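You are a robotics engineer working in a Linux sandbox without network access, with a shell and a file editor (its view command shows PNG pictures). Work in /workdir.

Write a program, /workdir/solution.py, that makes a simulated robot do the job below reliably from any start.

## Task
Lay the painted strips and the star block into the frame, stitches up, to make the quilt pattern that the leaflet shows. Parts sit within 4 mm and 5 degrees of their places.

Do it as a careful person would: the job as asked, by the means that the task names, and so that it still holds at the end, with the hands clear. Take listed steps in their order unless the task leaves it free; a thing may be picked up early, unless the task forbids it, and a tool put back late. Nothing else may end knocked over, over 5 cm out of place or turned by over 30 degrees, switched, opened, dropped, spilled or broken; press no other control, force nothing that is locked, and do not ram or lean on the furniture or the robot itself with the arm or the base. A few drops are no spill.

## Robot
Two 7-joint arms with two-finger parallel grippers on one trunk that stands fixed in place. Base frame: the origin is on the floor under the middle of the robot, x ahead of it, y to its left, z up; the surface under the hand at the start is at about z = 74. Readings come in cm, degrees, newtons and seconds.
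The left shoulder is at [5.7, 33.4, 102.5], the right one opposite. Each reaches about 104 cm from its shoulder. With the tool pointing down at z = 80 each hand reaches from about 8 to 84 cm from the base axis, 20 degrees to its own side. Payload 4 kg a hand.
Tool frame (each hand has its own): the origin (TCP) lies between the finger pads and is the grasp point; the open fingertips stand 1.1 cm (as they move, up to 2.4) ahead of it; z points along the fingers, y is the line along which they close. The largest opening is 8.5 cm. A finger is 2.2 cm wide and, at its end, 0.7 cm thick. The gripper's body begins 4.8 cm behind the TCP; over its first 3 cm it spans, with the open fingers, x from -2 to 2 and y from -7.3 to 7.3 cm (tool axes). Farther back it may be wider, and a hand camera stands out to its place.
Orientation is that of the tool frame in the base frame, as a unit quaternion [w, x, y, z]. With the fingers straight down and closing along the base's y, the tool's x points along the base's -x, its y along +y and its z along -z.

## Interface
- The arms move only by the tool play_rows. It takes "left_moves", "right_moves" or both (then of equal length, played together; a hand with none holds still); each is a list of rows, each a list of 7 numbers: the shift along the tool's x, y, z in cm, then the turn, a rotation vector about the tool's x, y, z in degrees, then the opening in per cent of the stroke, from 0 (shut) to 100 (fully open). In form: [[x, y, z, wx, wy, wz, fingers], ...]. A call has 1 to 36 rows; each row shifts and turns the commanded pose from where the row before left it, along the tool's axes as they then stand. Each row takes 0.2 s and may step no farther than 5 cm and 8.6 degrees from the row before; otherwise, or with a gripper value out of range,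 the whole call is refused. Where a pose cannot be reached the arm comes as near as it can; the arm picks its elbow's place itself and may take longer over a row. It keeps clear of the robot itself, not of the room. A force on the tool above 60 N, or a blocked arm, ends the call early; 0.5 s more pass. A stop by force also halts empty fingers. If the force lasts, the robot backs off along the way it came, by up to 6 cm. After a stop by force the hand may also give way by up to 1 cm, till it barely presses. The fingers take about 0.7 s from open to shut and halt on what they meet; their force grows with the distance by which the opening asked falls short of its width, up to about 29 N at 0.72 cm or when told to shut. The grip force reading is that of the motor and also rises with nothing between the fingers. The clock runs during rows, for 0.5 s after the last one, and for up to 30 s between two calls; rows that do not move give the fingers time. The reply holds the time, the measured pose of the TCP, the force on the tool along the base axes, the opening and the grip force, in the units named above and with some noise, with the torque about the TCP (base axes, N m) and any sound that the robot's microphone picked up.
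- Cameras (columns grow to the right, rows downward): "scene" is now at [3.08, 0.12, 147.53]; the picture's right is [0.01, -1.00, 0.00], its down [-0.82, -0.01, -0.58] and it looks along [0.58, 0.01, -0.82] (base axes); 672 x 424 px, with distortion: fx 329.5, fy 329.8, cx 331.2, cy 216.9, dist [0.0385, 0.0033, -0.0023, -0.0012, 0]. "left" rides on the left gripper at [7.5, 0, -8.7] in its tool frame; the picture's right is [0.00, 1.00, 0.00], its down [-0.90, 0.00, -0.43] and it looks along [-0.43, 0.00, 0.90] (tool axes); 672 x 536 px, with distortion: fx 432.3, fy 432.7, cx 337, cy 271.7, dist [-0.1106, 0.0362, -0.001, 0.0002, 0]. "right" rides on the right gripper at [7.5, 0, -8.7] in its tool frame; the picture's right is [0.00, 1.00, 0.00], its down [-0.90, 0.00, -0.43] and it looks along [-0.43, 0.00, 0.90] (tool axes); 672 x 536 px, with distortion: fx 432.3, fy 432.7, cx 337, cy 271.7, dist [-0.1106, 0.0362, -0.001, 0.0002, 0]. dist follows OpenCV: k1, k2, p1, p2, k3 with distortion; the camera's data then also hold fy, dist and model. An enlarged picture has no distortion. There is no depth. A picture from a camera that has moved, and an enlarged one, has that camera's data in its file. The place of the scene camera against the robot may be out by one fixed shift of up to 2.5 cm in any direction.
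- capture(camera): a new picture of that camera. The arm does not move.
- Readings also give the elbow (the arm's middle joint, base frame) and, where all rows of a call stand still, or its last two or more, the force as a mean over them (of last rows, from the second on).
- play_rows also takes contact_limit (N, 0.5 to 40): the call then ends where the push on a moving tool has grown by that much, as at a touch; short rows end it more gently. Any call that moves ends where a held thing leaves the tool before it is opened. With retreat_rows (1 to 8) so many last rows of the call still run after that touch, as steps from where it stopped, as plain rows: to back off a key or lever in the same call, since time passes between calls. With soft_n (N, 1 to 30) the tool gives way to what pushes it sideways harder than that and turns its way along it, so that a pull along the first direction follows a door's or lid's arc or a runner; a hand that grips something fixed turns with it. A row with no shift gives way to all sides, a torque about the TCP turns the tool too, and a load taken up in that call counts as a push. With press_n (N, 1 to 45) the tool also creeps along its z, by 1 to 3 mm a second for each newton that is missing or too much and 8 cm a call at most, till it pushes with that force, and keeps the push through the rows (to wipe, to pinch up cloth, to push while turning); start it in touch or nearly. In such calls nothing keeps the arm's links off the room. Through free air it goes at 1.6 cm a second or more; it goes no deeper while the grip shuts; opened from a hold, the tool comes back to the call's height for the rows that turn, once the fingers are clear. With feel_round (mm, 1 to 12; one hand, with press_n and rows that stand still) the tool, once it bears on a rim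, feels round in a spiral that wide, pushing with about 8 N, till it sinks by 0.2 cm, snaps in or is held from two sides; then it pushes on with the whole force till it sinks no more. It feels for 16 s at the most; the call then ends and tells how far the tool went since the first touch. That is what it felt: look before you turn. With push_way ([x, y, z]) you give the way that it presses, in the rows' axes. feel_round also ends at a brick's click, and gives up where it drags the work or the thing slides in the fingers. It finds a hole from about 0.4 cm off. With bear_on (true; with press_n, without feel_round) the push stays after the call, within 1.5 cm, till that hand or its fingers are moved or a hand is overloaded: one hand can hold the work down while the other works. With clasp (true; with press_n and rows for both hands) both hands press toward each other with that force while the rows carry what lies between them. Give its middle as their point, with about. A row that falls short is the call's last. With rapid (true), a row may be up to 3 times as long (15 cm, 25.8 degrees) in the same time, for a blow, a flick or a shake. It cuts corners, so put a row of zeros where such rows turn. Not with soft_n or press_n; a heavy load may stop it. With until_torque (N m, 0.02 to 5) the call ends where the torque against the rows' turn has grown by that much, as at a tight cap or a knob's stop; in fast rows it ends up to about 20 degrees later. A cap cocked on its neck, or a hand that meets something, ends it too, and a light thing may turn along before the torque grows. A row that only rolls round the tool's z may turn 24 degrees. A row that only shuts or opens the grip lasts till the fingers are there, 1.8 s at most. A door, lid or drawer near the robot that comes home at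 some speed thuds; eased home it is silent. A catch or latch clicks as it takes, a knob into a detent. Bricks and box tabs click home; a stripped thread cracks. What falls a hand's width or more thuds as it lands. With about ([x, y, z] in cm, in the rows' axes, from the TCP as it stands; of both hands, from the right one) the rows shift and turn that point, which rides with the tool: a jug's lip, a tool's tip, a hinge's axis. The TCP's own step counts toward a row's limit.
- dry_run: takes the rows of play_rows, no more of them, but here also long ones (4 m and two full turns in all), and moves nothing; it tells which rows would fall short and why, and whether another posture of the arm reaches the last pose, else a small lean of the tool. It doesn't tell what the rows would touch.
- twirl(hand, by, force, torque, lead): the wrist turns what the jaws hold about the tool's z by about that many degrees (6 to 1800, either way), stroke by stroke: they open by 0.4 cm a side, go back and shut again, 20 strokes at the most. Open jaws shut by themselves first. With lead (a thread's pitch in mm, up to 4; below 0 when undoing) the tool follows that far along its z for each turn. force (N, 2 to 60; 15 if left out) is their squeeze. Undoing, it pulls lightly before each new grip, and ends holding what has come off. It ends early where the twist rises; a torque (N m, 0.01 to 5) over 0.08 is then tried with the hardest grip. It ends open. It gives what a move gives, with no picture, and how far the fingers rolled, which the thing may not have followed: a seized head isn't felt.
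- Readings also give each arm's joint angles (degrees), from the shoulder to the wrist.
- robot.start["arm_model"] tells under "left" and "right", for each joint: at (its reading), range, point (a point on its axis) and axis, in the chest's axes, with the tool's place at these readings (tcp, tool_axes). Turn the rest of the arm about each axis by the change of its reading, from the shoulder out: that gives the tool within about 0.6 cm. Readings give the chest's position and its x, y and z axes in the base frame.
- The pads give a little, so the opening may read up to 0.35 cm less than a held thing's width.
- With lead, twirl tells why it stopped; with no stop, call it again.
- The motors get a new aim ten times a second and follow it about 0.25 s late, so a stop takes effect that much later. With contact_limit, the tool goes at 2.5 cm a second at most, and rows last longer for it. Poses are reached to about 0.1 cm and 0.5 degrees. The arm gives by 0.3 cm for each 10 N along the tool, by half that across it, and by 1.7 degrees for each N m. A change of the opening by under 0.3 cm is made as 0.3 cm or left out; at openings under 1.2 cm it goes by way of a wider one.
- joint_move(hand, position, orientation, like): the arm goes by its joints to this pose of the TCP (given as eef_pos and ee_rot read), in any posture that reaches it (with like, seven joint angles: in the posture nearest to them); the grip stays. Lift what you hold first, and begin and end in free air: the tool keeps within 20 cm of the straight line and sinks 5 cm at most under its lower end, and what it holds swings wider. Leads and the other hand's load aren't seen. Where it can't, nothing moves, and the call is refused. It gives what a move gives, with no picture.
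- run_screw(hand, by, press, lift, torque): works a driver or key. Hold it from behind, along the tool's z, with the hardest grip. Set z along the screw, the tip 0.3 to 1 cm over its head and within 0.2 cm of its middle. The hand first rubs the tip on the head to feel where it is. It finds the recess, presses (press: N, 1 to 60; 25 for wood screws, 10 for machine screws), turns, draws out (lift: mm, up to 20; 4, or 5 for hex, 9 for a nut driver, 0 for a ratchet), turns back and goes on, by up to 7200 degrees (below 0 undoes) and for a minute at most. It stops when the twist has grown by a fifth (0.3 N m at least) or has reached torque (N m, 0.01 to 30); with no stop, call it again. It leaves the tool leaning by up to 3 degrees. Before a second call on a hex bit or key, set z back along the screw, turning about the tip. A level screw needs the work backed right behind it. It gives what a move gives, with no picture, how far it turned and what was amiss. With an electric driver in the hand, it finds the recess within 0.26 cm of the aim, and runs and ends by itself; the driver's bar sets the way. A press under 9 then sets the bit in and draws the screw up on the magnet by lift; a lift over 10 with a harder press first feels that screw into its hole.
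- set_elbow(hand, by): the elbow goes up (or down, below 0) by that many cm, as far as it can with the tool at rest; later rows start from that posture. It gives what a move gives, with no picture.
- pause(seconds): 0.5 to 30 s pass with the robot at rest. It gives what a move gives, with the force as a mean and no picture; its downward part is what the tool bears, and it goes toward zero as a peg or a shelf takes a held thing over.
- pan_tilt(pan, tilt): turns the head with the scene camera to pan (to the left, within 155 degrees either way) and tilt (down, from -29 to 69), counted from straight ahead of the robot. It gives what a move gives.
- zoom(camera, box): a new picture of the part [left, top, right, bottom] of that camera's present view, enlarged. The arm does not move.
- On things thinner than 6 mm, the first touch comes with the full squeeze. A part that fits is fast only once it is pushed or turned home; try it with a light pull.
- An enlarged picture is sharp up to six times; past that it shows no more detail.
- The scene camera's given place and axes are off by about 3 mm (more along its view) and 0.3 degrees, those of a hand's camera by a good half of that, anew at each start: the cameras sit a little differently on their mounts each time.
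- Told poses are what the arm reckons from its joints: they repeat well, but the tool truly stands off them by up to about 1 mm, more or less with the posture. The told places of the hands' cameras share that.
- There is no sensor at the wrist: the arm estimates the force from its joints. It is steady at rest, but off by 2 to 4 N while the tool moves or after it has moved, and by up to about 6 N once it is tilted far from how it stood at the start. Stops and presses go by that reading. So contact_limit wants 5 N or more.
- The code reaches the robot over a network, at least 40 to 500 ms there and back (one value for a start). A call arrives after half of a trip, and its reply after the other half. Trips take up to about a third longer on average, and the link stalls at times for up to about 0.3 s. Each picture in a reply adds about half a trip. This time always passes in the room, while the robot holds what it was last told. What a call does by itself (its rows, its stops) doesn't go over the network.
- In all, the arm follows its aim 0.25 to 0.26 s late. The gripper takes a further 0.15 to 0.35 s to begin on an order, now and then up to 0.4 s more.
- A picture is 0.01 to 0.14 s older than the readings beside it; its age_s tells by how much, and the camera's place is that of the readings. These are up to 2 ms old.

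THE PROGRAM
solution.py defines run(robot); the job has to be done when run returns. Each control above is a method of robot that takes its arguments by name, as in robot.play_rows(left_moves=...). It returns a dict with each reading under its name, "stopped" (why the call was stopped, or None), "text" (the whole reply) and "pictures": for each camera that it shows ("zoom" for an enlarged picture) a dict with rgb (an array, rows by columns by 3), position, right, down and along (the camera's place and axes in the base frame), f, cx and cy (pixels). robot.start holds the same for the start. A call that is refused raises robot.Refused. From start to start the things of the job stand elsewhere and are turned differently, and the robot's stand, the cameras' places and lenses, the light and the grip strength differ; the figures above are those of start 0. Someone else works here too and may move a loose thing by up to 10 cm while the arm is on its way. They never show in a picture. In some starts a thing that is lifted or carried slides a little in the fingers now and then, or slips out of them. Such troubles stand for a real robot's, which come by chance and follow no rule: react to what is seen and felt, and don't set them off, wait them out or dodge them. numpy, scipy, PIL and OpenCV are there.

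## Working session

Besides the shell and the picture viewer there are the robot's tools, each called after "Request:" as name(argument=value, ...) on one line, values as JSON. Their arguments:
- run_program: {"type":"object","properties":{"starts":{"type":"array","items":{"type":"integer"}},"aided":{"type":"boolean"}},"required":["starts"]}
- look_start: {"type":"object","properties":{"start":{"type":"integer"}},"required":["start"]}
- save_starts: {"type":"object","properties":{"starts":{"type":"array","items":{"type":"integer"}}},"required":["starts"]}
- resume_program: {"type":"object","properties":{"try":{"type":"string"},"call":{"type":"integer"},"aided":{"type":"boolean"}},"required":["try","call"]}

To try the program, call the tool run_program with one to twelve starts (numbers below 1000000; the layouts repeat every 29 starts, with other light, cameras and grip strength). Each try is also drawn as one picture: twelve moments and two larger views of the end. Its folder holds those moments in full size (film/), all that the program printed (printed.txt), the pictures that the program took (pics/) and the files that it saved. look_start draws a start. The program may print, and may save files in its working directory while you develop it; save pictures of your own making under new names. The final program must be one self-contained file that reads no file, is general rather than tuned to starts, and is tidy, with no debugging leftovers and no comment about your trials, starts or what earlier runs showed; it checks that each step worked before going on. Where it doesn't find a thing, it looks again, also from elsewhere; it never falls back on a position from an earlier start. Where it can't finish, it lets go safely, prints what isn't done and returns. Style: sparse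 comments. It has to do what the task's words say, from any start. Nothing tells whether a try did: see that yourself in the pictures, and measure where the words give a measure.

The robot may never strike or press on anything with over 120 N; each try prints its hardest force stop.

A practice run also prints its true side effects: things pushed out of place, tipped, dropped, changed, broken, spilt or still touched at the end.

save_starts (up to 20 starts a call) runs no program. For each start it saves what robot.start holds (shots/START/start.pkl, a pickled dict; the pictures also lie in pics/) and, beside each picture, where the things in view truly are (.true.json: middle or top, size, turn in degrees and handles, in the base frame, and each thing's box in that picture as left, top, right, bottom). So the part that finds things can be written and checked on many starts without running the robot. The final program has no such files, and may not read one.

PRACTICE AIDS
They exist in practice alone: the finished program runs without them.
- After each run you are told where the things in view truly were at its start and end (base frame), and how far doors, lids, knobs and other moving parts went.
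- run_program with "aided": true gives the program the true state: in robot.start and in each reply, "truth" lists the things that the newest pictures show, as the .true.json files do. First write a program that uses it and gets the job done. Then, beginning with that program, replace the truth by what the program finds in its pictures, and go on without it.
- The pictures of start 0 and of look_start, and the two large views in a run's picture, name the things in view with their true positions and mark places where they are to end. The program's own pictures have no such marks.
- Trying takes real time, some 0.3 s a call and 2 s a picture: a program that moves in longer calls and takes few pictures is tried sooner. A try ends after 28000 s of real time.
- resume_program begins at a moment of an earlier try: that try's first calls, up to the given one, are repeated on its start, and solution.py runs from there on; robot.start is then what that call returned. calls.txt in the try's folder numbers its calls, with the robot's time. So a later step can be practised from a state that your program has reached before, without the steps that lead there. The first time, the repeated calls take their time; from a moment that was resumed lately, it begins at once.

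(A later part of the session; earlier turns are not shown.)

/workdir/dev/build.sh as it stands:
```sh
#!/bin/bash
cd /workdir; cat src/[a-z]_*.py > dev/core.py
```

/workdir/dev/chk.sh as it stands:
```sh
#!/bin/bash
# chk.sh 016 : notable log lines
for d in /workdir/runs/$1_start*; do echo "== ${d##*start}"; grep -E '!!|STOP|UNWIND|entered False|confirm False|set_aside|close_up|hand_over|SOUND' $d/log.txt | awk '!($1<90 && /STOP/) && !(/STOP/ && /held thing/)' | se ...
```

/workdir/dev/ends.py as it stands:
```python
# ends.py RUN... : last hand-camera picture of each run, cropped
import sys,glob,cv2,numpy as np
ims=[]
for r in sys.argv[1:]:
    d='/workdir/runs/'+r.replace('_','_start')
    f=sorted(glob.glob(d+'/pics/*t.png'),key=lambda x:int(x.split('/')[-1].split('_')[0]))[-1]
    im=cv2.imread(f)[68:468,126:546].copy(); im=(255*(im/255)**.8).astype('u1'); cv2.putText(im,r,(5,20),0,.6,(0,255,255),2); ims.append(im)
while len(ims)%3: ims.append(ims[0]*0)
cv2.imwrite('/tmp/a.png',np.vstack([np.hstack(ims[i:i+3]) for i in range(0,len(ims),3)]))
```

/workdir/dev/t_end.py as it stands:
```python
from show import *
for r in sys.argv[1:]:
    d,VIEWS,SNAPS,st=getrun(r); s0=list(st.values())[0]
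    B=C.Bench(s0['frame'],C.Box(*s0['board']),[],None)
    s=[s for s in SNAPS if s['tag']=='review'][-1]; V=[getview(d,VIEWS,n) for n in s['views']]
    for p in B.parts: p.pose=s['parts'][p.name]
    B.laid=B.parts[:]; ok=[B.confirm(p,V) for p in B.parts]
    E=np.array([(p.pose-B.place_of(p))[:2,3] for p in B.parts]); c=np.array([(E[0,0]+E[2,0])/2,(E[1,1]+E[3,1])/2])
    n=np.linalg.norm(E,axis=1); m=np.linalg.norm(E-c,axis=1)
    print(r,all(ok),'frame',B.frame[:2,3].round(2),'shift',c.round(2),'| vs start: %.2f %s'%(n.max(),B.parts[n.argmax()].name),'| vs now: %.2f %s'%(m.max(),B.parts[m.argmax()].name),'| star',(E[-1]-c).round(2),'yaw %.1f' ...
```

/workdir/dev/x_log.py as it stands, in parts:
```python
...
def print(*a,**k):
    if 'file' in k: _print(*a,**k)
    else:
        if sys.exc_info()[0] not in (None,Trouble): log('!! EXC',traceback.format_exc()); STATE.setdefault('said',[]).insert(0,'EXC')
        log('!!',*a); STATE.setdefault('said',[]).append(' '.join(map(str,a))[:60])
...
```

Request:
run_program(starts=[125,127,130,131,132,133])

```text
start 125: the program ran to its end; ended at 1374 s after 738 calls; force stops 0; side effects: none; picture: runs/017_start125/film.png
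truly, at the start (base frame, cm): short white strip middle [40.9, 27.3, 75.7], turned -179.0 degrees; long white strip middle [74.2, -9.1, 76.6], turned 25.0 degrees; short brown strip middle [76.6, 37.2, 76.6], turned -13.0 degrees; short orange strip middle [44.0, -11.1, 75.3], turned 46.0 degrees; long brown strip middle [60.2, 22.4, 76.6], turned -90.0 degrees; long orange strip middle [78.7, -0.2, 76.2], turned 69.0 degrees; short teal strip middle [80.1, 32.2, 76.2], turned 177.0 degrees; short cream strip middle [55.3, -12.1, 75.9], turned 150.0 degrees; long teal strip middle [58.1, -32.8, 76.2], turned -87.0 degrees; long cream strip middle [66.1, 30.1, 75.9], turned 89.0 degrees; short green strip middle [74.3, -29.9, 75.9], turned 105.0 degrees; short yellow strip middle [43.3, 10.5, 74.6], turned 46.0 degrees; long green strip middle [48.2, -30.1, 75.6], turned 48.0 degrees; long yellow strip middle [71.4, 35.7, 75.5], turned -90.0 degrees; short blue strip middle [67.6, -29.6, 75.5], turned -90.0 degrees; long blue strip middle [57.1, 41.6, 75.5], turned -95.0 degrees
truly, at the end (base frame, cm): short white strip middle [63.2, 1.8, 77.5], turned -180.0 degrees; long white strip middle [65.9, 3.6, 77.5], turned 90.0 degrees; short brown strip middle [63.9, 7.5, 77.5], turned 0.0 degrees; short orange strip middle [63.1, 0.0, 77.1], turned 0.0 degrees; long brown strip middle [60.2, 4.6, 77.5], turned 90.0 degrees; long orange strip middle [67.7, 3.7, 77.1], turned 90.0 degrees; short teal strip middle [64.0, 9.3, 77.1], turned -180.0 degrees; short cream strip middle [63.2, -1.8, 76.8], turned 0.0 degrees; long teal strip middle [58.4, 4.7, 77.1], turned -90.0 degrees; long cream strip middle [69.5, 3.7, 76.8], turned -90.0 degrees; short green strip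 middle [63.9, 11.0, 76.8], turned -180.0 degrees; short yellow strip middle [63.1, -3.6, 76.4], turned 0.0 degrees; long green strip middle [56.7, 4.7, 76.8], turned 90.0 degrees; long yellow strip middle [71.2, 3.7, 76.4], turned 90.0 degrees; short blue strip middle [63.9, 12.8, 76.4], turned -180.0 degrees; long blue strip middle [54.9, 4.6, 76.4], turned 90.0 degrees
laid 17 real 1434 cpu 35 ['All parts lie in the frame.']

start 127: the program ran to its end; ended at 1327 s after 760 calls; force stops 0; side effects: none; picture: runs/017_start127/film.png
truly, at the start (base frame, cm): short white strip middle [62.6, 34.0, 76.6], turned -1.0 degrees; long white strip middle [63.9, -8.9, 76.6], turned 119.0 degrees; short brown strip middle [74.6, 27.0, 76.6], turned 109.0 degrees; short orange strip middle [42.4, 7.8, 75.3], turned 114.0 degrees; long brown strip middle [62.8, 40.5, 76.6], turned -110.0 degrees; long orange strip middle [71.4, -7.2, 76.2], turned 107.0 degrees; short teal strip middle [80.0, 16.8, 76.2], turned -77.0 degrees; short cream strip middle [55.3, -18.9, 75.9], turned 108.0 degrees; long teal strip middle [52.4, -32.5, 76.1], turned 87.0 degrees; long cream strip middle [78.5, 39.3, 75.9], turned 92.0 degrees; short green strip middle [77.0, -19.1, 75.9], turned -27.0 degrees; short yellow strip middle [42.0, 38.7, 74.6], turned -108.0 degrees; long green strip middle [39.2, -13.8, 75.0], turned 122.0 degrees; long yellow strip middle [70.1, 51.5, 75.4], turned -26.0 degrees; short blue strip middle [73.6, -29.0, 75.5], turned -153.0 degrees; long blue strip middle [54.6, 39.8, 75.5], turned -90.0 degrees
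truly, at the end (base frame, cm): short white strip middle [63.2, 6.7, 77.5], turned 0.0 degrees; long white strip middle [66.0, 8.6, 77.5], turned 90.0 degrees; short brown strip middle [64.1, 12.4, 77.5], turned 0.0 degrees; short orange strip middle [63.0, 4.9, 77.1], turned 0.0 degrees; long brown strip middle [60.3, 9.5, 77.5], turned 90.0 degrees; long orange strip middle [67.8, 8.7, 77.1], turned 90.0 degrees; short teal strip middle [64.1, 14.2, 77.1], turned -180.0 degrees; short cream strip middle [63.1, 3.1, 76.8], turned 0.0 degrees; long teal strip middle [58.5, 9.5, 77.1], turned 90.0 degrees; long cream strip middle [69.6, 8.7, 76.8], turned -90.0 degrees; short green strip middle [64.0, 15.9, 76.8], turned 0.0 degrees; short yellow strip middle [63.2, 1.4, 76.4], turned -180.0 degrees; long green strip middle [56.8, 9.5, 76.8], turned 90.0 degrees; long yellow strip middle [71.3, 8.7, 76.4], turned 90.0 degrees; short blue strip middle [64.0, 17.7, 76.4], turned 180.0 degrees; long blue strip middle [55.0, 9.5, 76.4], turned 90.0 degrees
laid 17 real 1394 cpu 35 ['All parts lie in the frame.']

start 130: the program ran to its end; ended at 1525 s after 780 calls; force stops 0; side effects: none; picture: runs/017_start130/film.png
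truly, at the start (base frame, cm): short white strip middle [47.8, 24.8, 75.7], turned -9.0 degrees; long white strip middle [68.6, -17.8, 76.6], turned -82.0 degrees; short brown strip middle [66.4, 38.9, 76.6], turned 27.0 degrees; short orange strip middle [45.0, -11.5, 75.3], turned 149.0 degrees; long brown strip middle [53.1, 25.8, 76.6], turned -91.0 degrees; long orange strip middle [78.6, -35.9, 76.2], turned 27.0 degrees; short teal strip middle [77.0, 17.2, 76.2], turned 4.0 degrees; short cream strip middle [60.2, -36.8, 75.9], turned -78.0 degrees; long teal strip middle [51.8, -19.6, 76.2], turned 150.0 degrees; long cream strip middle [82.1, 26.6, 75.9], turned 145.0 degrees; short green strip middle [79.8, -19.5, 75.9], turned 93.0 degrees; short yellow strip middle [60.2, 31.6, 75.5], turned -90.0 degrees; long green strip middle [50.6, -31.0, 75.8], turned 39.0 degrees; long yellow strip middle [71.4, 30.7, 75.5], turned -90.0 degrees; short blue strip middle [68.4, -35.4, 75.5], turned 95.0 degrees; long blue strip middle [44.3, 10.1, 74.6], turned 86.0 degrees
truly, at the end (base frame, cm): short white strip middle [63.1, -3.3, 77.5], turned 0.0 degrees; long white strip middle [65.9, -1.4, 77.5], turned -90.0 degrees; short brown strip middle [64.0, 2.4, 77.5], turned 0.0 degrees; short orange strip middle [63.0, -5.1, 77.1], turned 0.0 degrees; long brown strip middle [60.2, -0.5, 77.5], turned 90.0 degrees; long orange strip middle [67.7, -1.2, 77.1], turned 90.0 degrees; short teal strip middle [64.0, 4.2, 77.1], turned 0.0 degrees; short cream strip middle [63.1, -6.8, 76.8], turned -180.0 degrees; long teal strip middle [58.4, -0.3, 77.1], turned 90.0 degrees; long cream strip middle [69.4, -1.2, 76.8], turned 90.0 degrees; short green strip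 middle [63.9, 6.0, 76.8], turned 0.0 degrees; short yellow strip middle [63.0, -8.6, 76.4], turned -180.0 degrees; long green strip middle [56.6, -0.4, 76.8], turned 90.0 degrees; long yellow strip middle [71.2, -1.3, 76.4], turned 90.0 degrees; short blue strip middle [63.9, 7.7, 76.4], turned 0.0 degrees; long blue strip middle [54.9, -0.4, 76.4], turned -90.0 degrees
laid 17 real 1568 cpu 36 ['All parts lie in the frame.']

start 131: the program ran to its end; ended at 1413 s after 816 calls; force stops 0; side effects: none; picture: runs/017_start131/film.png
truly, at the start (base frame, cm): short white strip middle [39.3, 2.4, 75.7], turned -70.0 degrees; long white strip middle [72.2, -30.1, 76.6], turned 22.0 degrees; short brown strip middle [72.5, 28.4, 76.6], turned -27.0 degrees; short orange strip middle [35.1, -20.6, 75.3], turned -2.0 degrees; long brown strip middle [36.0, 11.8, 75.7], turned -83.0 degrees; long orange strip middle [73.4, -24.1, 76.2], turned 154.0 degrees; short teal strip middle [72.3, 8.9, 76.2], turned 180.0 degrees; short cream strip middle [38.5, -10.7, 75.0], turned 79.0 degrees; long teal strip middle [55.4, -23.4, 76.2], turned -68.0 degrees; long cream strip middle [63.8, 33.6, 75.9], turned 87.0 degrees; short green strip middle [69.3, -45.2, 75.9], turned -92.0 degrees; short yellow strip middle [55.2, 26.6, 75.5], turned -90.0 degrees; long green strip middle [46.4, -31.4, 75.9], turned -90.0 degrees; long yellow strip middle [77.6, 20.5, 75.5], turned -170.0 degrees; short blue strip middle [60.8, -36.5, 75.5], turned -90.0 degrees; long blue strip middle [48.3, 18.6, 75.5], turned -87.0 degrees
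truly, at the end (base frame, cm): short white strip middle [58.1, -8.2, 77.5], turned 180.0 degrees; long white strip middle [61.0, -6.2, 77.5], turned 90.0 degrees; short brown strip middle [58.9, -2.6, 77.5], turned 0.0 degrees; short orange strip middle [58.1, -10.1, 77.1], turned 0.0 degrees; long brown strip middle [55.2, -5.4, 77.5], turned 90.0 degrees; long orange strip middle [62.7, -6.2, 77.1], turned 90.0 degrees; short teal strip middle [59.0, -0.8, 77.1], turned -180.0 degrees; short cream strip middle [58.0, -11.8, 76.8], turned 0.0 degrees; long teal strip middle [53.5, -5.5, 77.1], turned -90.0 degrees; long cream strip middle [64.5, -6.3, 76.8], turned -90.0 degrees; short green strip middle [59.0, 1.0, 76.8], turned -180.0 degrees; short yellow strip middle [58.1, -13.6, 76.4], turned -180.0 degrees; long green strip middle [51.7, -5.4, 76.8], turned -90.0 degrees; long yellow strip middle [66.3, -6.2, 76.4], turned 90.0 degrees; short blue strip middle [59.0, 2.7, 76.4], turned -180.0 degrees; long blue strip middle [49.9, -5.4, 76.4], turned 90.0 degrees
laid 17 real 1487 cpu 37 ['the right arm stopped in row 5 (right hand): the he', 'the right arm stopped in row 5 (right hand): the he', 'All parts lie in the frame.']

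start 132: the program ran to its end; ended at 1638 s after 844 calls; force stops 0; side effects: none; picture: runs/017_start132/film.png
truly, at the start (base frame, cm): short white strip middle [56.5, 27.7, 76.6], turned 15.0 degrees; long white strip middle [73.1, -37.9, 76.6], turned 168.0 degrees; short brown strip middle [74.4, 22.4, 76.6], turned -78.0 degrees; short orange strip middle [31.7, -16.1, 75.3], turned -141.0 degrees; long brown strip middle [35.5, 13.0, 75.7], turned 16.0 degrees; long orange strip middle [66.4, -19.1, 76.2], turned -90.0 degrees; short teal strip middle [73.4, 15.7, 76.2], turned 167.0 degrees; short cream strip middle [39.1, -36.6, 75.0], turned 65.0 degrees; long teal strip middle [53.7, -18.0, 76.2], turned 73.0 degrees; long cream strip middle [75.2, 34.8, 75.9], turned 177.0 degrees; short green strip middle [69.9, -32.7, 75.9], turned -9.0 degrees; short yellow strip middle [41.3, 25.4, 75.1], turned 133.0 degrees; long green strip middle [51.1, -35.7, 75.9], turned -53.0 degrees; long yellow strip middle [63.7, 27.7, 75.5], turned -112.0 degrees; short blue strip middle [60.8, -31.5, 75.5], turned -90.0 degrees; long blue strip middle [49.6, 29.8, 75.5], turned -90.0 degrees
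truly, at the end (base frame, cm): short white strip middle [58.2, -3.3, 77.5], turned 0.0 degrees; long white strip middle [61.1, -1.4, 77.5], turned -90.0 degrees; short brown strip middle [59.1, 2.4, 77.5], turned -180.0 degrees; short orange strip middle [58.1, -5.1, 77.1], turned -180.0 degrees; long brown strip middle [55.3, -0.5, 77.5], turned -90.0 degrees; long orange strip middle [62.8, -1.3, 77.1], turned -90.0 degrees; short teal strip middle [59.0, 4.2, 77.1], turned 0.0 degrees; short cream strip middle [58.1, -6.9, 76.8], turned 0.0 degrees; long teal strip middle [53.6, -0.5, 77.1], turned 90.0 degrees; long cream strip middle [64.6, -1.3, 76.8], turned 90.0 degrees; short green strip middle [59.0, 6.0, 76.8], turned -180.0 degrees; short yellow strip middle [58.2, -8.6, 76.4], turned 0.0 degrees; long green strip middle [51.8, -0.5, 76.8], turned -90.0 degrees; long yellow strip middle [66.4, -1.3, 76.4], turned 90.0 degrees; short blue strip middle [59.0, 7.7, 76.4], turned -180.0 degrees; long blue strip middle [50.0, -0.4, 76.4], turned 90.0 degrees
laid 17 real 1678 cpu 37 ['the right arm stopped in row 5 (right hand): the he', 'the left arm stopped in row 7 (left hand): the held', 'All parts lie in the frame.']

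start 133: the program ran to its end; ended at 1531 s after 827 calls; force stops 0; side effects: none; picture: runs/017_start133/film.png
truly, at the start (base frame, cm): short white strip middle [39.3, 25.9, 75.7], turned -141.0 degrees; long white strip middle [61.4, -25.7, 76.6], turned 38.0 degrees; short brown strip middle [71.0, 21.9, 76.6], turned 104.0 degrees; short orange strip middle [41.2, -16.0, 75.3], turned -146.0 degrees; long brown strip middle [35.7, 5.4, 75.7], turned 103.0 degrees; long orange strip middle [64.7, -11.9, 76.2], turned -10.0 degrees; short teal strip middle [74.1, 41.7, 76.2], turned 142.0 degrees; short cream strip middle [33.0, -4.6, 75.0], turned -53.0 degrees; long teal strip middle [55.9, -34.5, 76.2], turned 169.0 degrees; long cream strip middle [60.8, 37.5, 75.9], turned -90.0 degrees; short green strip middle [66.4, -28.3, 75.9], turned -90.0 degrees; short yellow strip middle [55.0, 30.4, 75.5], turned -79.0 degrees; long green strip middle [47.1, -34.0, 75.9], turned -91.0 degrees; long yellow strip middle [73.1, 34.3, 75.5], turned -179.0 degrees; short blue strip middle [77.0, -25.8, 75.5], turned -128.0 degrees; long blue strip middle [41.7, 5.6, 74.6], turned -101.0 degrees
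truly, at the end (base frame, cm): short white strip middle [58.1, 1.7, 77.5], turned 180.0 degrees; long white strip middle [60.9, 3.5, 77.5], turned 90.0 degrees; short brown strip middle [59.0, 7.4, 77.5], turned 0.0 degrees; short orange strip middle [58.2, -0.1, 77.1], turned 180.0 degrees; long brown strip middle [55.2, 4.6, 77.5], turned 90.0 degrees; long orange strip middle [62.7, 3.7, 77.1], turned -90.0 degrees; short teal strip middle [58.9, 9.2, 77.1], turned 0.0 degrees; short cream strip middle [58.1, -1.9, 76.8], turned 180.0 degrees; long teal strip middle [53.4, 4.4, 77.1], turned 90.0 degrees; long cream strip middle [64.5, 3.6, 76.8], turned 90.0 degrees; short green strip middle [58.8, 10.9, 76.8], turned 180.0 degrees; short yellow strip middle [58.1, -3.6, 76.4], turned 180.0 degrees; long green strip middle [51.7, 4.6, 76.8], turned -90.0 degrees; long yellow strip middle [66.2, 3.6, 76.4], turned 90.0 degrees; short blue strip middle [58.9, 12.7, 76.4], turned 180.0 degrees; long blue strip middle [49.9, 4.5, 76.4], turned 90.0 degrees
laid 17 real 1610 cpu 38 ['the right arm stopped in row 5 (right hand): the he', 'the right arm stopped in row 4 (right hand): the he', 'All parts lie in the frame.']
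```

```bash
cd /workdir && dev/chk.sh 017; python3 dev/ends.py 017_125 017_127 017_130 017_131 017_132 017_133; cd dev; python3 t_end.py 017_125 017_127 017_130 017_131 017_132 017_133
```

```text
== 125
 738  1374 !! All parts lie in the frame.
== 127
 760  1327 !! All parts lie in the frame.
== 130
 287   556 set_aside short green strip
 688  1338   confirm False short teal strip [0.62 0.04] [ 0.06 -0.03  0.61] fit 0.74 mark None
 733  1426   confirm False long green strip [0.38 0.51] [0.03 0.02 0.15] fit 0.96 mark None
 780  1525 !! All parts lie in the frame.
== 131
  17    39    UNWIND left
 310   536 !! Setback: the right arm  5 (right hand): the held thing left the tool
 526   897 !! Setback: the right arm  5 (right hand): the held thing left the tool
 604  1026   confirm False long green strip [0.37 0.33] [ 0.04 -0.08  0.11] fit 0.96 mark None
 776  1340   confirm False long green strip [0.39 0.19] [0.04 0.03 0.14] fit 0.94 mark None
 816  1413 !! All parts lie in the frame.
== 132
  17    42    UNWIND left
 236   455 !! Setback: the right arm  5 (right hand): the held thing left the tool
 271   526   entered False [ 0.17  0.36  0.39 -0.5  -3.3   0.18] rise 0.03 top 0.82
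 491   946 set_aside short teal strip
 499   961 !! Setback: the left arm  7 (left hand): the held thing left the tool
 510   978 hand_over short teal strip
 844  1638 !! All parts lie in the frame.
== 133
 298   544 !! Setback: the right arm  5 (right hand): the held thing left the tool
 314   572 hand_over short green strip
 719  1328 !! Setback: the right arm  4 (right hand): the held thing left the tool
 827  1531 !! All parts lie in the frame.
017_125 True frame [63.11  4.65] shift [-0.02 -0.01] | vs start: 0.19 long brown strip | vs now: 0.19 short cream strip | star [0.15 0.04] yaw 0.4
017_127 True frame [63.12  9.69] shift [ 0.07 -0.07] | vs start: 0.27 short white strip | vs now: 0.20 long brown strip | star [-0.01  0.08] yaw 0.4
017_130 True frame [63.09 -0.36] shift [-0.04 -0.04] | vs start: 0.23 short white strip | vs now: 0.20 short white strip | star [0.18 0.01] yaw 0.2
017_131 True frame [58.15 -5.38] shift [-0.06 -0.02] | vs start: 0.23 long brown strip | vs now: 0.25 long white strip | star [ 0.05 -0.11] yaw 0.5
017_132 True frame [58.05 -0.43] shift [0.11 0.01] | vs start: 0.26 long white strip | vs now: 0.19 long brown strip | star [-0.12 -0.07] yaw 0.2
017_133 True frame [58.06  4.57] shift [-0.01 -0.12] | vs start: 0.30 short white strip | vs now: 0.20 long white strip | star [-0.07 -0.05] yaw 0.4
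```

View /tmp/a.png

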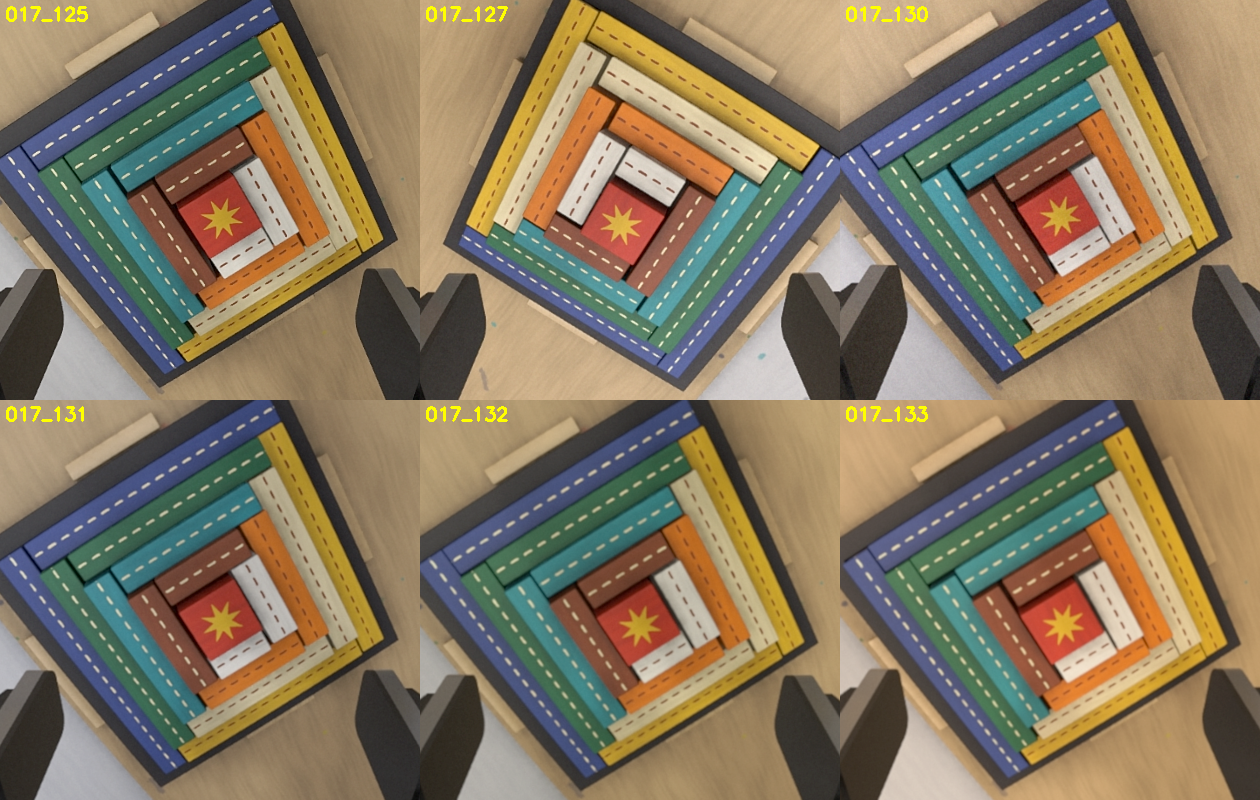

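```bash
cd /workdir && dev/build.sh && cp dev/core.py solution.py && python3 -c "import solution" && rm -rf __pycache__ && grep -nE '#|"""' solution.py | cut -c1-150 | sed 's/  */ /g' && grep -nE 'open\(|pickle|import |print\(' solution.py
```

```text
1:"""Lays the wooden quilt block into its frame. Lengths are in cm, angles in degrees, poses are 4 x 4 matrices."""
20:# Paints as log(red / green), log(blue / green) against neutral grey, with the spread of each.
32: """A step did not work out."""
68: """Shift and rotation vector from one pose to another, in the axes of the first."""
78: """The matrix that turns a small step of `mover` into the step of a pose that rides on it."""
84: """The pose with its most upright axis made plumb."""
132: """A strip or the block: x runs along it and z leaves its stitched face."""
146: """The parts in the leaflet's order, with their cells as (left, right, bottom, top) on its 10 x 10 grid."""
158: """How far the fingertips stand ahead of the TCP at this opening."""
186: """The tint of the largest near-neutral bright area, which is the table top."""
209: """A picture with its camera. `mount` corrects the told camera pose; `tool` and `gap` place the fingers in it."""
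256: """How much each pixel looks like this paint, 0 to 1."""
272: """Sample points on the edges of a box, each with the normals of the two faces that meet there."""
287: """How squarely each of the two faces is seen, and the direction across the edge from one to the other."""
296: """For many poses at once: how well the outline and the paint of the part agree with the views, 0 to 1."""
318: """Random search round a pose; the spread is that of a step in the part's axes."""
333: """Finds the edge (or the stitches) near each short piece of line. Returns offsets, weights and what is in view."""
363: """Returns a function that lists the lines of the part that an eye, in the part's axes, can see."""
386: """The lines of the empty frame, whose origin is the middle of its floor."""
400: """Rows that tie a step of the pose to where its lines are found, with offsets, weights and the count in view."""
413: """Robust least squares for a step that is drawn toward `prior` by its spread."""
422: """Fits a pose to the lines in the views. Returns it with the share of the lines that lie where they should."""
435: """How clearly the face with this normal shows stitches or the star; None if no view sees it."""
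464: """The pattern on the top of a held part, as the hand camera saw it when the fingers shut."""
482: """The hold after any slide or swing between the pads, and how well the pattern then matches."""
498: """The image as seen from straight above, on the level z; rows run along x and columns along y."""
505: """Places and headings where the views show a patch of the part's paint and size on one of these levels."""
535: """The pose raised or lowered till the part's lowest corner is on this level."""
540: """The spread of a step in the part's own axes, from one given for the room's."""
550: """Polishes a pose and turns its z toward the mark. Returns (score, pose, whether the mark was seen)."""
562: """The best of the ways in which the part can lie near the seed: on the first level, or propped on things."""
578: """Where the view shows a dark square ring round a light floor, or None."""
595: """Fits the frame and the camera's mount to views from several sides, given the level of the frame's floor."""
613: """A map of where the surface round the frame is coloured rather than grey, with the point of each cell."""
623: """The board: the wooden rectangle round the frame."""
636: """Boxes for bulky things beside the board."""
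645: """Points in the room, from features that two views share."""
665: """A list with a box for the upright printed sheet and what lies behind it; empty if none is seen."""
690: """A few views that show the box well, from different sides."""
708: """A tool pose whose x (the camera's side) has this heading, then leaned by a level rotation vector."""
717: """The tool pose that puts the hand camera at the eye, facing the target, with the top of its picture toward yaw."""
740: """Where the elbow is when it stands as high as it can with the tool at this pose."""
748: """The sizes of the wrist's twist and bend, and its roll, with the elbow raised."""
756: """Lean and heading of a tool pose; the heading is unwrapped so that the wrist's roll stays in its range."""
770: """A cost for poses near the ends of the arm's range, or with the wrist nearly straight."""
777: """The pose swung about a point, toward the shoulder or away from it, till the arm can hold it."""
787: """One arm with its camera. `part` is what it holds, at the pose `hold` in the tool's axes."""
804: """Poses, one for each row, that lead through the goals and ease in and out."""
819: """Goes through the goals; returns why the arm was stopped, if it was. Far moves keep the elbow up."""
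835: """Takes the plain posture at this pose, which must be in free air."""
849: """Slowly sideways, till the load touches something."""
853: """The level at which two pushes in a row stop the fingertips; infinite if there is none."""
867: """Small moves till the measured pose is on the goal."""
883: """What is known of the work place. The leaflet's top is the frame's far side."""
891: """A random cost, so that a choice that failed is not made again and again."""
895: """The height of the bare surface under a point."""
931: """The direction from the part's place to the side of the frame that it runs along; zero for the block."""
936: """The part's place, closed up to what lies outside it."""
940: """How high the rim or the laid part stands that adjoins this side of the part."""
945: """How far the part is off its slot: along, across, up and turned."""
952: """How far a laid strip could move outward, were all on its side closed up to the outermost."""
961: """Whether the views show the part down in its slot with its mark up; if so its pose is set."""
980: """Puts a measured pose right down on the surface, where it nearly rests on it."""
992: """Looks for parts of one paint in an area, and sets their poses; None for those that it doesn't find."""
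1043: """The least distance, up to the cap, between the boxes and the points as they ride on these poses."""
1057: """A way to hold a part: `tool` is the tool's pose in the part's axes."""
1074: """The part's axis that points down now, and those across which the fingers can close."""
1086: """Shallow grasps from the stitched face that leave the nearer end in the camera's view."""
1108: """The poses that look the same as this one."""
1113: """The tool pose that holds the part at this pose, raised till the fingers clear the neighbours."""
1122: """Of the ways round in which a held part fits its slot, the one that the hand does best; with its cost."""
1137: """The ways into the slot, the best first. The part is tilted so that one end, or corner, dips in short of its wall.
1140: """
1158: """What speaks against taking the part so; None if it can't be done."""
1171: """The hands and grasps that can take the part, the best first."""
1177: """The best hand and grasp that take the part straight to its place, or None."""
1189: """A tool pose that sets the held part down in the open, stitches up if the hand can lean so far; or None."""
1217: # Moving about
1228: """Goes to the goal by the lowest way that keeps clear of things. Returns whether it got there."""
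1253: """Straight up, till the fingers and their load are above all parts."""
1268: # Looking
1271: """A view of the target from the given side, as far as the arm and the room allow."""
1288: """Views from two opposite sides, the nearer first."""
1294: """The arm for this point: the one at work if it is well placed, else the one on that side."""
1312: """Measures the frame, and with it this hand's camera, from four sides and by a touch on its floor."""
1340: """Views from above of this hand's half of the table."""
1370: """Looks for the part round a point; a loose one of the same paint is told from it by its length."""
1380: """Finds a part that isn't where it was: first round there, then anywhere."""
1395: """Measures the part from near, and sees which face bears the stitches."""
1419: """Sees whether the part has slid in the fingers."""
1425: # Handling
1428: """From just above the part: measures it once more, goes down and grips it."""
1472: """Moves the part into the open, or else what keeps the fingers from it."""
1489: """Stands a short part up by leaning the hand one way to take it and the other way to set it down."""
1498: """Rolls the part a quarter turn by passing it from one leaning hand to the other."""
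1528: """The held part's slot, how far above it the fingers have to stop, and the way in for this attempt."""
1537: """Dips the part in, slides it to the wall, levels and lowers it. Returns whether it is down."""
1576: """Checks the new part and those laid before; from the first that lies wrong, they count as loose again."""
1590: """Pushes the innermost strips back where they have crept into the room that the next parts need."""
1602: """One step toward having the part in its place."""
1621: """Puts down what the hands still hold and lifts them clear."""
2:import functools
3:import itertools
5:import cv2
6:import numpy as np
7:from scipy.spatial.transform import Rotation
1646:                print(f"Setback: {trouble}.")
1674:        print("Not done; not in place: " + ", ".join(part.name for part in missing) + ".")
1676:        print("All parts lie in the frame.")
```

Request:
run_program(starts=[87048,35808,225556,435027,585886,899013])

```text
start 87048: the program ran to its end; ended at 1475 s after 754 calls; force stops 0; side effects: none; picture: runs/018_start87048/film.png
truly, at the start (base frame, cm): short white strip middle [42.3, 12.3, 75.7], turned 164.0 degrees; long white strip middle [69.9, -10.9, 76.6], turned -127.0 degrees; short brown strip middle [74.1, 27.0, 76.6], turned 66.0 degrees; short orange strip middle [39.0, 2.8, 75.3], turned -165.0 degrees; long brown strip middle [55.3, 31.1, 76.6], turned 69.0 degrees; long orange strip middle [60.2, -36.2, 76.2], turned -115.0 degrees; short teal strip middle [63.6, 31.3, 76.2], turned 166.0 degrees; short cream strip middle [39.5, -32.3, 75.0], turned -62.0 degrees; long teal strip middle [56.5, -25.3, 76.2], turned -162.0 degrees; long cream strip middle [74.5, 14.5, 75.9], turned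 -90.0 degrees; short green strip middle [66.4, -28.3, 75.9], turned -90.0 degrees; short yellow strip middle [34.4, 16.5, 74.6], turned -109.0 degrees; long green strip middle [44.9, -13.4, 75.7], turned 53.0 degrees; long yellow strip middle [68.1, 43.7, 75.5], turned 155.0 degrees; short blue strip middle [74.5, -25.1, 75.5], turned 69.0 degrees; long blue strip middle [49.6, 34.8, 75.5], turned -90.0 degrees
truly, at the end (base frame, cm): short white strip middle [58.3, 1.6, 77.5], turned 0.0 degrees; long white strip middle [61.1, 3.6, 77.5], turned -90.0 degrees; short brown strip middle [59.1, 7.4, 77.5], turned 0.0 degrees; short orange strip middle [58.4, -0.1, 77.1], turned -180.0 degrees; long brown strip middle [55.3, 4.5, 77.5], turned -90.0 degrees; long orange strip middle [62.8, 3.6, 77.1], turned -90.0 degrees; short teal strip middle [59.1, 9.1, 77.1], turned -180.0 degrees; short cream strip middle [58.2, -1.9, 76.8], turned -180.0 degrees; long teal strip middle [53.6, 4.5, 77.1], turned -90.0 degrees; long cream strip middle [64.6, 3.6, 76.8], turned 90.0 degrees; short green strip middle [59.1, 10.9, 76.8], turned -180.0 degrees; short yellow strip middle [58.3, -3.6, 76.4], turned -180.0 degrees; long green strip middle [51.8, 4.5, 76.8], turned 90.0 degrees; long yellow strip middle [66.4, 3.6, 76.4], turned 90.0 degrees; short blue strip middle [59.0, 12.7, 76.4], turned 0.0 degrees; long blue strip middle [50.0, 4.5, 76.4], turned 90.0 degrees
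All parts lie in the frame.

start 35808: the program ran to its end; ended at 1471 s after 778 calls; force stops 0; side effects: none; picture: runs/018_start35808/film.png
truly, at the start (base frame, cm): short white strip middle [37.5, 8.2, 75.7], turned -32.0 degrees; long white strip middle [74.4, 2.3, 76.6], turned -65.0 degrees; short brown strip middle [64.1, 43.9, 76.6], turned -108.0 degrees; short orange strip middle [34.2, -11.1, 75.3], turned -137.0 degrees; long brown strip middle [39.2, 24.9, 75.7], turned 91.0 degrees; long orange strip middle [66.4, -14.1, 76.2], turned -90.0 degrees; short teal strip middle [72.8, 25.7, 76.2], turned -102.0 degrees; short cream strip middle [52.3, -16.7, 75.9], turned -102.0 degrees; long teal strip middle [44.1, -31.6, 75.9], turned 68.0 degrees; long cream strip middle [61.8, 26.6, 75.9], turned 77.0 degrees; short green strip middle [66.4, -28.3, 75.9], turned -90.0 degrees; short yellow strip middle [55.2, 36.6, 75.5], turned -90.0 degrees; long green strip middle [51.5, -36.7, 75.9], turned -93.0 degrees; long yellow strip middle [75.1, 40.3, 75.5], turned 128.0 degrees; short blue strip middle [74.7, -27.9, 75.5], turned 115.0 degrees; long blue strip middle [49.6, 34.8, 75.5], turned -90.0 degrees
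truly, at the end (base frame, cm): short white strip middle [58.1, 1.7, 77.5], turned 180.0 degrees; long white strip middle [61.1, 3.7, 77.5], turned 90.0 degrees; short brown strip middle [59.2, 7.4, 77.5], turned -180.0 degrees; short orange strip middle [58.1, -0.1, 77.1], turned -180.0 degrees; long brown strip middle [55.3, 4.5, 77.5], turned -90.0 degrees; long orange strip middle [62.8, 3.6, 77.1], turned -90.0 degrees; short teal strip middle [59.2, 9.2, 77.1], turned -180.0 degrees; short cream strip middle [58.3, -1.9, 76.8], turned -180.0 degrees; long teal strip middle [53.6, 4.6, 77.1], turned 90.0 degrees; long cream strip middle [64.6, 3.5, 76.8], turned -90.0 degrees; short green strip middle [59.1, 10.9, 76.8], turned -180.0 degrees; short yellow strip middle [58.3, -3.6, 76.4], turned -180.0 degrees; long green strip middle [51.8, 4.6, 76.8], turned -90.0 degrees; long yellow strip middle [66.4, 3.7, 76.4], turned -90.0 degrees; short blue strip middle [59.0, 12.7, 76.4], turned -180.0 degrees; long blue strip middle [50.0, 4.6, 76.4], turned 90.0 degrees
Setback: the fingers missed the long white strip.
All parts lie in the frame.

start 225556: the program ran to its end; ended at 1862 s after 1043 calls; force stops 0; side effects: none; picture: runs/018_start225556/film.png
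truly, at the start (base frame, cm): short white strip middle [40.5, 8.2, 75.7], turned 49.0 degrees; long white strip middle [67.6, -21.2, 76.6], turned -71.0 degrees; short brown strip middle [75.1, 8.8, 76.6], turned -52.0 degrees; short orange strip middle [53.2, -37.6, 76.2], turned 150.0 degrees; long brown strip middle [36.8, 17.9, 75.7], turned 68.0 degrees; long orange strip middle [60.2, -35.9, 76.2], turned 91.0 degrees; short teal strip middle [65.3, 13.2, 76.2], turned 159.0 degrees; short cream strip middle [55.2, -25.0, 75.9], turned -90.0 degrees; long teal strip middle [43.4, -40.1, 74.9], turned 97.0 degrees; long cream strip middle [60.8, 27.5, 75.9], turned -90.0 degrees; short green strip middle [58.0, -46.6, 75.9], turned -36.0 degrees; short yellow strip middle [55.2, 26.6, 75.5], turned -90.0 degrees; long green strip middle [36.6, -14.7, 75.0], turned -54.0 degrees; long yellow strip middle [67.9, 30.0, 75.5], turned -61.0 degrees; short blue strip middle [75.8, -38.8, 75.5], turned 121.0 degrees; long blue strip middle [48.1, 31.2, 75.5], turned 99.0 degrees
truly, at the end (base frame, cm): short white strip middle [58.1, -8.3, 77.5], turned 0.0 degrees; long white strip middle [61.0, -6.4, 77.5], turned -90.0 degrees; short brown strip middle [58.9, -2.5, 77.5], turned -180.0 degrees; short orange strip middle [58.2, -10.1, 77.1], turned 0.0 degrees; long brown strip middle [55.3, -5.5, 77.5], turned -90.0 degrees; long orange strip middle [62.8, -6.3, 77.1], turned 90.0 degrees; short teal strip middle [59.1, -0.8, 77.1], turned 0.0 degrees; short cream strip middle [58.2, -11.8, 76.8], turned -180.0 degrees; long teal strip middle [53.5, -5.4, 77.1], turned 90.0 degrees; long cream strip middle [64.6, -6.3, 76.8], turned 90.0 degrees; short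 green strip middle [59.0, 1.0, 76.8], turned 0.0 degrees; short yellow strip middle [58.3, -13.6, 76.4], turned -180.0 degrees; long green strip middle [51.8, -5.3, 76.8], turned -90.0 degrees; long yellow strip middle [66.3, -6.3, 76.4], turned 90.0 degrees; short blue strip middle [59.0, 2.7, 76.4], turned 0.0 degrees; long blue strip middle [50.0, -5.4, 76.4], turned -90.0 degrees
Setback: the right arm stopped in row 5 (right hand): the held thing left the tool; the commanded pose is now the measured one.
Setback: the left arm stopped in row 5 (left hand): the held thing left the tool; the commanded pose is now the measured one.
Setback: the left arm stopped in row 4 (left hand): the held thing left the tool; the commanded pose is now the measured one.
All parts lie in the frame.

start 435027: the program ran to its end; ended at 1238 s after 764 calls; force stops 0; side effects: none; picture: runs/018_start435027/film.png
truly, at the start (base frame, cm): short white strip middle [43.3, 3.3, 75.7], turned 115.0 degrees; long white strip middle [72.2, -12.9, 76.6], turned -2.0 degrees; short brown strip middle [73.4, 12.1, 76.6], turned -150.0 degrees; short orange strip middle [43.1, -33.8, 75.8], turned -17.0 degrees; long brown strip middle [50.0, 15.5, 76.6], turned 175.0 degrees; long orange strip middle [65.8, -28.6, 76.2], turned 68.0 degrees; short teal strip middle [67.9, 25.1, 76.2], turned 15.0 degrees; short cream strip middle [55.7, -14.4, 75.9], turned -7.0 degrees; long teal strip middle [36.6, -3.3, 75.3], turned 113.0 degrees; long cream strip middle [67.8, 37.7, 75.9], turned 25.0 degrees; short green strip middle [74.4, -0.7, 75.9], turned 79.0 degrees; short yellow strip middle [57.5, 34.9, 75.5], turned 73.0 degrees; long green strip middle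 [40.0, -26.2, 75.5], turned 155.0 degrees; long yellow strip middle [73.4, 30.4, 75.5], turned 2.0 degrees; short blue strip middle [65.1, -41.7, 75.5], turned 159.0 degrees; long blue strip middle [43.2, 33.5, 75.3], turned -131.0 degrees
truly, at the end (base frame, cm): short white strip middle [58.0, -3.2, 77.5], turned 0.0 degrees; long white strip middle [61.0, -1.3, 77.5], turned 90.0 degrees; short brown strip middle [59.1, 2.4, 77.5], turned -180.0 degrees; short orange strip middle [58.1, -5.1, 77.1], turned -180.0 degrees; long brown strip middle [55.3, -0.5, 77.5], turned 90.0 degrees; long orange strip middle [62.8, -1.2, 77.1], turned 90.0 degrees; short teal strip middle [59.1, 4.2, 77.1], turned 0.0 degrees; short cream strip middle [58.2, -6.8, 76.8], turned -180.0 degrees; long teal strip middle [53.5, -0.4, 77.1], turned 90.0 degrees; long cream strip middle [64.6, -1.2, 76.8], turned -90.0 degrees; short green strip middle [59.1, 6.0, 76.8], turned 0.0 degrees; short yellow strip middle [58.1, -8.6, 76.4], turned 0.0 degrees; long green strip middle [51.8, -0.4, 76.8], turned 90.0 degrees; long yellow strip middle [66.3, -1.3, 76.4], turned -90.0 degrees; short blue strip middle [59.0, 7.7, 76.4], turned 0.0 degrees; long blue strip middle [50.0, -0.4, 76.4], turned 90.0 degrees
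All parts lie in the frame.

start 585886: the program ran to its end; ended at 1338 s after 767 calls; force stops 0; side effects: none; picture: runs/018_start585886/film.png
truly, at the start (base frame, cm): short white strip middle [46.4, 7.0, 75.7], turned -67.0 degrees; long white strip middle [65.8, -17.3, 76.6], turned -90.0 degrees; short brown strip middle [74.3, 23.6, 76.6], turned 149.0 degrees; short orange strip middle [45.6, -37.3, 75.3], turned 166.0 degrees; long brown strip middle [40.3, 12.0, 75.7], turned 135.0 degrees; long orange strip middle [79.2, -5.0, 76.2], turned -49.0 degrees; short teal strip middle [73.1, 17.0, 76.2], turned 3.0 degrees; short cream strip middle [43.7, -8.2, 75.0], turned 6.0 degrees; long teal strip middle [46.7, -30.4, 75.8], turned 11.0 degrees; long cream strip middle [65.8, 32.5, 75.9], turned -90.0 degrees; short green strip middle [79.1, -29.2, 75.9], turned 144.0 degrees; short yellow strip middle [37.4, 27.4, 74.6], turned -80.0 degrees; long green strip middle [54.6, -32.4, 75.9], turned -90.0 degrees; long yellow strip middle [75.6, 34.1, 75.5], turned 138.0 degrees; short blue strip middle [65.5, -34.9, 75.5], turned -96.0 degrees; long blue strip middle [55.2, 37.4, 75.5], turned -92.0 degrees
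truly, at the end (base frame, cm): short white strip middle [63.0, -3.3, 77.5], turned 180.0 degrees; long white strip middle [65.9, -1.4, 77.5], turned -90.0 degrees; short brown strip middle [63.9, 2.4, 77.5], turned -180.0 degrees; short orange strip middle [62.9, -5.1, 77.1], turned 0.0 degrees; long brown strip middle [60.2, -0.3, 77.5], turned 90.0 degrees; long orange strip middle [67.7, -1.5, 77.1], turned 90.0 degrees; short teal strip middle [63.9, 4.2, 77.1], turned 0.0 degrees; short cream strip middle [63.1, -6.9, 76.8], turned 0.0 degrees; long teal strip middle [58.4, -0.5, 77.1], turned 90.0 degrees; long cream strip middle [69.5, -1.4, 76.8], turned 90.0 degrees; short green strip middle [63.9, 5.9, 76.8], turned -180.0 degrees; short yellow strip middle [63.0, -8.6, 76.4], turned -180.0 degrees; long green strip middle [56.7, -0.4, 76.8], turned -90.0 degrees; long yellow strip middle [71.2, -1.3, 76.4], turned 90.0 degrees; short blue strip middle [63.9, 7.7, 76.4], turned -180.0 degrees; long blue strip middle [54.9, -0.5, 76.4], turned 90.0 degrees
All parts lie in the frame.

start 899013: the program ran to its end; ended at 1978 s after 1014 calls; force stops 0; side effects: none; picture: runs/018_start899013/film.png
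truly, at the start (base frame, cm): short white strip middle [49.2, 14.4, 75.7], turned 78.0 degrees; long white strip middle [79.8, -7.9, 76.6], turned 7.0 degrees; short brown strip middle [65.8, 32.2, 76.6], turned -64.0 degrees; short orange strip middle [44.6, -21.9, 75.3], turned -37.0 degrees; long brown strip middle [58.0, 25.5, 76.6], turned 89.0 degrees; long orange strip middle [72.8, -14.4, 76.2], turned -152.0 degrees; short teal strip middle [65.6, 21.5, 76.2], turned -123.0 degrees; short cream strip middle [60.2, -15.0, 75.9], turned -90.0 degrees; long teal strip middle [54.2, -12.5, 76.2], turned 102.0 degrees; long cream strip middle [78.8, 19.8, 75.9], turned -98.0 degrees; short green strip middle [74.3, -36.8, 75.8], turned -26.0 degrees; short yellow strip middle [49.2, 30.2, 74.9], turned 95.0 degrees; long green strip middle [43.9, 3.0, 75.0], turned 61.0 degrees; long yellow strip middle [72.6, 39.4, 75.5], turned -171.0 degrees; short blue strip middle [64.6, -22.8, 75.5], turned -99.0 degrees; long blue strip middle [57.8, 41.8, 75.5], turned -93.0 degrees
truly, at the end (base frame, cm): short white strip middle [63.1, 1.7, 77.5], turned 0.0 degrees; long white strip middle [66.0, 3.7, 77.5], turned 90.0 degrees; short brown strip middle [63.9, 7.4, 77.5], turned -180.0 degrees; short orange strip middle [63.0, -0.1, 77.1], turned -180.0 degrees; long brown strip middle [60.3, 4.7, 77.5], turned -90.0 degrees; long orange strip middle [67.8, 3.8, 77.1], turned -90.0 degrees; short teal strip middle [63.9, 9.2, 77.1], turned -180.0 degrees; short cream strip middle [63.3, -1.9, 76.8], turned -180.0 degrees; long teal strip middle [58.5, 4.7, 77.1], turned 90.0 degrees; long cream strip middle [69.5, 3.6, 76.8], turned 90.0 degrees; short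 green strip middle [63.9, 10.9, 76.8], turned 0.0 degrees; short yellow strip middle [63.1, -3.6, 76.4], turned 0.0 degrees; long green strip middle [56.7, 4.5, 76.8], turned -90.0 degrees; long yellow strip middle [71.3, 3.6, 76.4], turned 90.0 degrees; short blue strip middle [64.0, 12.7, 76.4], turned -180.0 degrees; long blue strip middle [55.0, 4.6, 76.4], turned -90.0 degrees
Setback: the left arm stopped in row 5 (left hand): the held thing left the tool; the commanded pose is now the measured one.
Setback: the right arm stopped in row 6 (right hand): the held thing left the tool; the commanded pose is now the measured one.
Setback: the left arm stopped in row 1 (left hand): the held thing left the tool; the commanded pose is now the measured one.
Setback: the right arm stopped in row 5 (right hand): the held thing left the tool; the commanded pose is now the measured one.
Setback: the right arm stopped in row 8 (right hand): the held thing left the tool; the commanded pose is now the measured one.
All parts lie in the frame.
```

```bash
cd /workdir && cat > dev/tol.py <<'EOF'
import numpy as np
N=np.array([(0,-2.7),(2.7,-.9),(.9,2.7),(0,-4.5),(-2.7,0),(4.5,-.9),(.9,4.5),(0,-6.3),(-4.5,0),(6.3,-.9),(.9,6.3),(0,-8.1),(-6.3,0),(8.1,-.9),(.9,8.1),(-8.1,0)])
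def tol(name,txt):
    P=np.array(txt.split(),float).reshape(16,2); E=P-N
    now=np.array([(E[13,0]+E[15,0])/2,(E[11,1]+E[14,1])/2]); start=np.round((now-(58.1,-.4))/5)*5+(58.1,-.4)
    print(name,'vs frame now %.2f, vs frame at start %.2f'%tuple(np.linalg.norm(E-c,axis=1).max() for c in (now,start)))
EOF
cd dev && python3 - <<'EOF'
from tol import tol
tol(87048,"58.3 1.6 61.1 3.6 59.1 7.4 58.4 -0.1 55.3 4.5 62.8 3.6 59.1 9.1 58.2 -1.9 53.6 4.5 64.6 3.6 59.1 10.9 58.3 -3.6 51.8 4.5 66.4 3.6 59.0 12.7 50.0 4.5")
tol(35808,"58.1 1.7 61.1 3.7 59.2 7.4 58.1 -0.1 55.3 4.5 62.8 3.6 59.2 9.2 58.3 -1.9 53.6 4.6 64.6 3.5 59.1 10.9 58.3 -3.6 51.8 4.6 66.4 3.7 59.0 12.7 50.0 4.6")
tol(225556,"58.1 -8.3 61.0 -6.4 58.9 -2.5 58.2 -10.1 55.3 -5.5 62.8 -6.3 59.1 -0.8 58.2 -11.8 53.5 -5.4 64.6 -6.3 59.0 1.0 58.3 -13.6 51.8 -5.3 66.3 -6.3 59.0 2.7 50.0 -5.4")
tol(435027,"58.0 -3.2 61.0 -1.3 59.1 2.4 58.1 -5.1 55.3 -0.5 62.8 -1.2 59.1 4.2 58.2 -6.8 53.5 -0.4 64.6 -1.2 59.1 6.0 58.1 -8.6 51.8 -0.4 66.3 -1.3 59.0 7.7 50.0 -0.4")
tol(585886,"63.0 -3.3 65.9 -1.4 63.9 2.4 62.9 -5.1 60.2 -0.3 67.7 -1.5 63.9 4.2 63.1 -6.9 58.4 -0.5 69.5 -1.4 63.9 5.9 63.0 -8.6 56.7 -0.4 71.2 -1.3 63.9 7.7 54.9 -0.5")
tol(899013,"63.1 1.7 66.0 3.7 63.9 7.4 63.0 -0.1 60.3 4.7 67.8 3.8 63.9 9.2 63.3 -1.9 58.5 4.7 69.5 3.6 63.9 10.9 63.1 -3.6 56.7 4.5 71.3 3.6 64.0 12.7 55.0 4.6")
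EOF
cd .. && python3 dev/ends.py 018_87048 018_35808 018_225556 018_435027 018_585886 018_899013; sed -n 655,700p runs/018_start35808/calls.txt | cut -c1-140
```

```text
87048 vs frame now 0.27, vs frame at start 0.36
35808 vs frame now 0.21, vs frame at start 0.30
225556 vs frame now 0.29, vs frame at start 0.22
435027 vs frame now 0.21, vs frame at start 0.22
585886 vs frame now 0.21, vs frame at start 0.28
899013 vs frame now 0.21, vs frame at start 0.28
655 1227.4 s play_rows
656 1229.3 s play_rows
657 1230.9 s play_rows
658 1233.7 s play_rows
659 1236.5 s play_rows
660 1236.7 s capture
661 1240.1 s play_rows
662 1242.8 s play_rows
663 1243.2 s capture
664 1244.9 s play_rows
665 1245.2 s capture
666 1248.0 s play_rows
667 1250.3 s play_rows
668 1250.6 s capture
669 1253.4 s play_rows
670 1256.2 s play_rows
671 1258.6 s play_rows
672 1258.8 s capture
673 1260.3 s play_rows
674 1262.6 s play_rows
675 1264.5 s play_rows
676 1264.8 s capture
677 1266.7 s play_rows
678 1269.5 s play_rows
679 1272.0 s play_rows
680 1274.6 s play_rows
681 1277.2 s play_rows
682 1278.4 s play_rows
683 1278.7 s capture
684 1280.2 s play_rows
685 1281.3 s play_rows
686 1283.2 s play_rows
687 1286.4 s play_rows
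688 1291.2 s play_rows
689 1291.4 s capture
690 1293.1 s play_rows
691 1296.7 s play_rows
692 1299.3 s play_rows
693 1300.7 s play_rows
694 1303.2 s play_rows
695 1305.6 s play_rows
696 1305.8 s capture
697 1308.4 s play_rows
698 1310.7 s play_rows
699 1312.2 s set_elbow
700 1314.3 s play_rows
```

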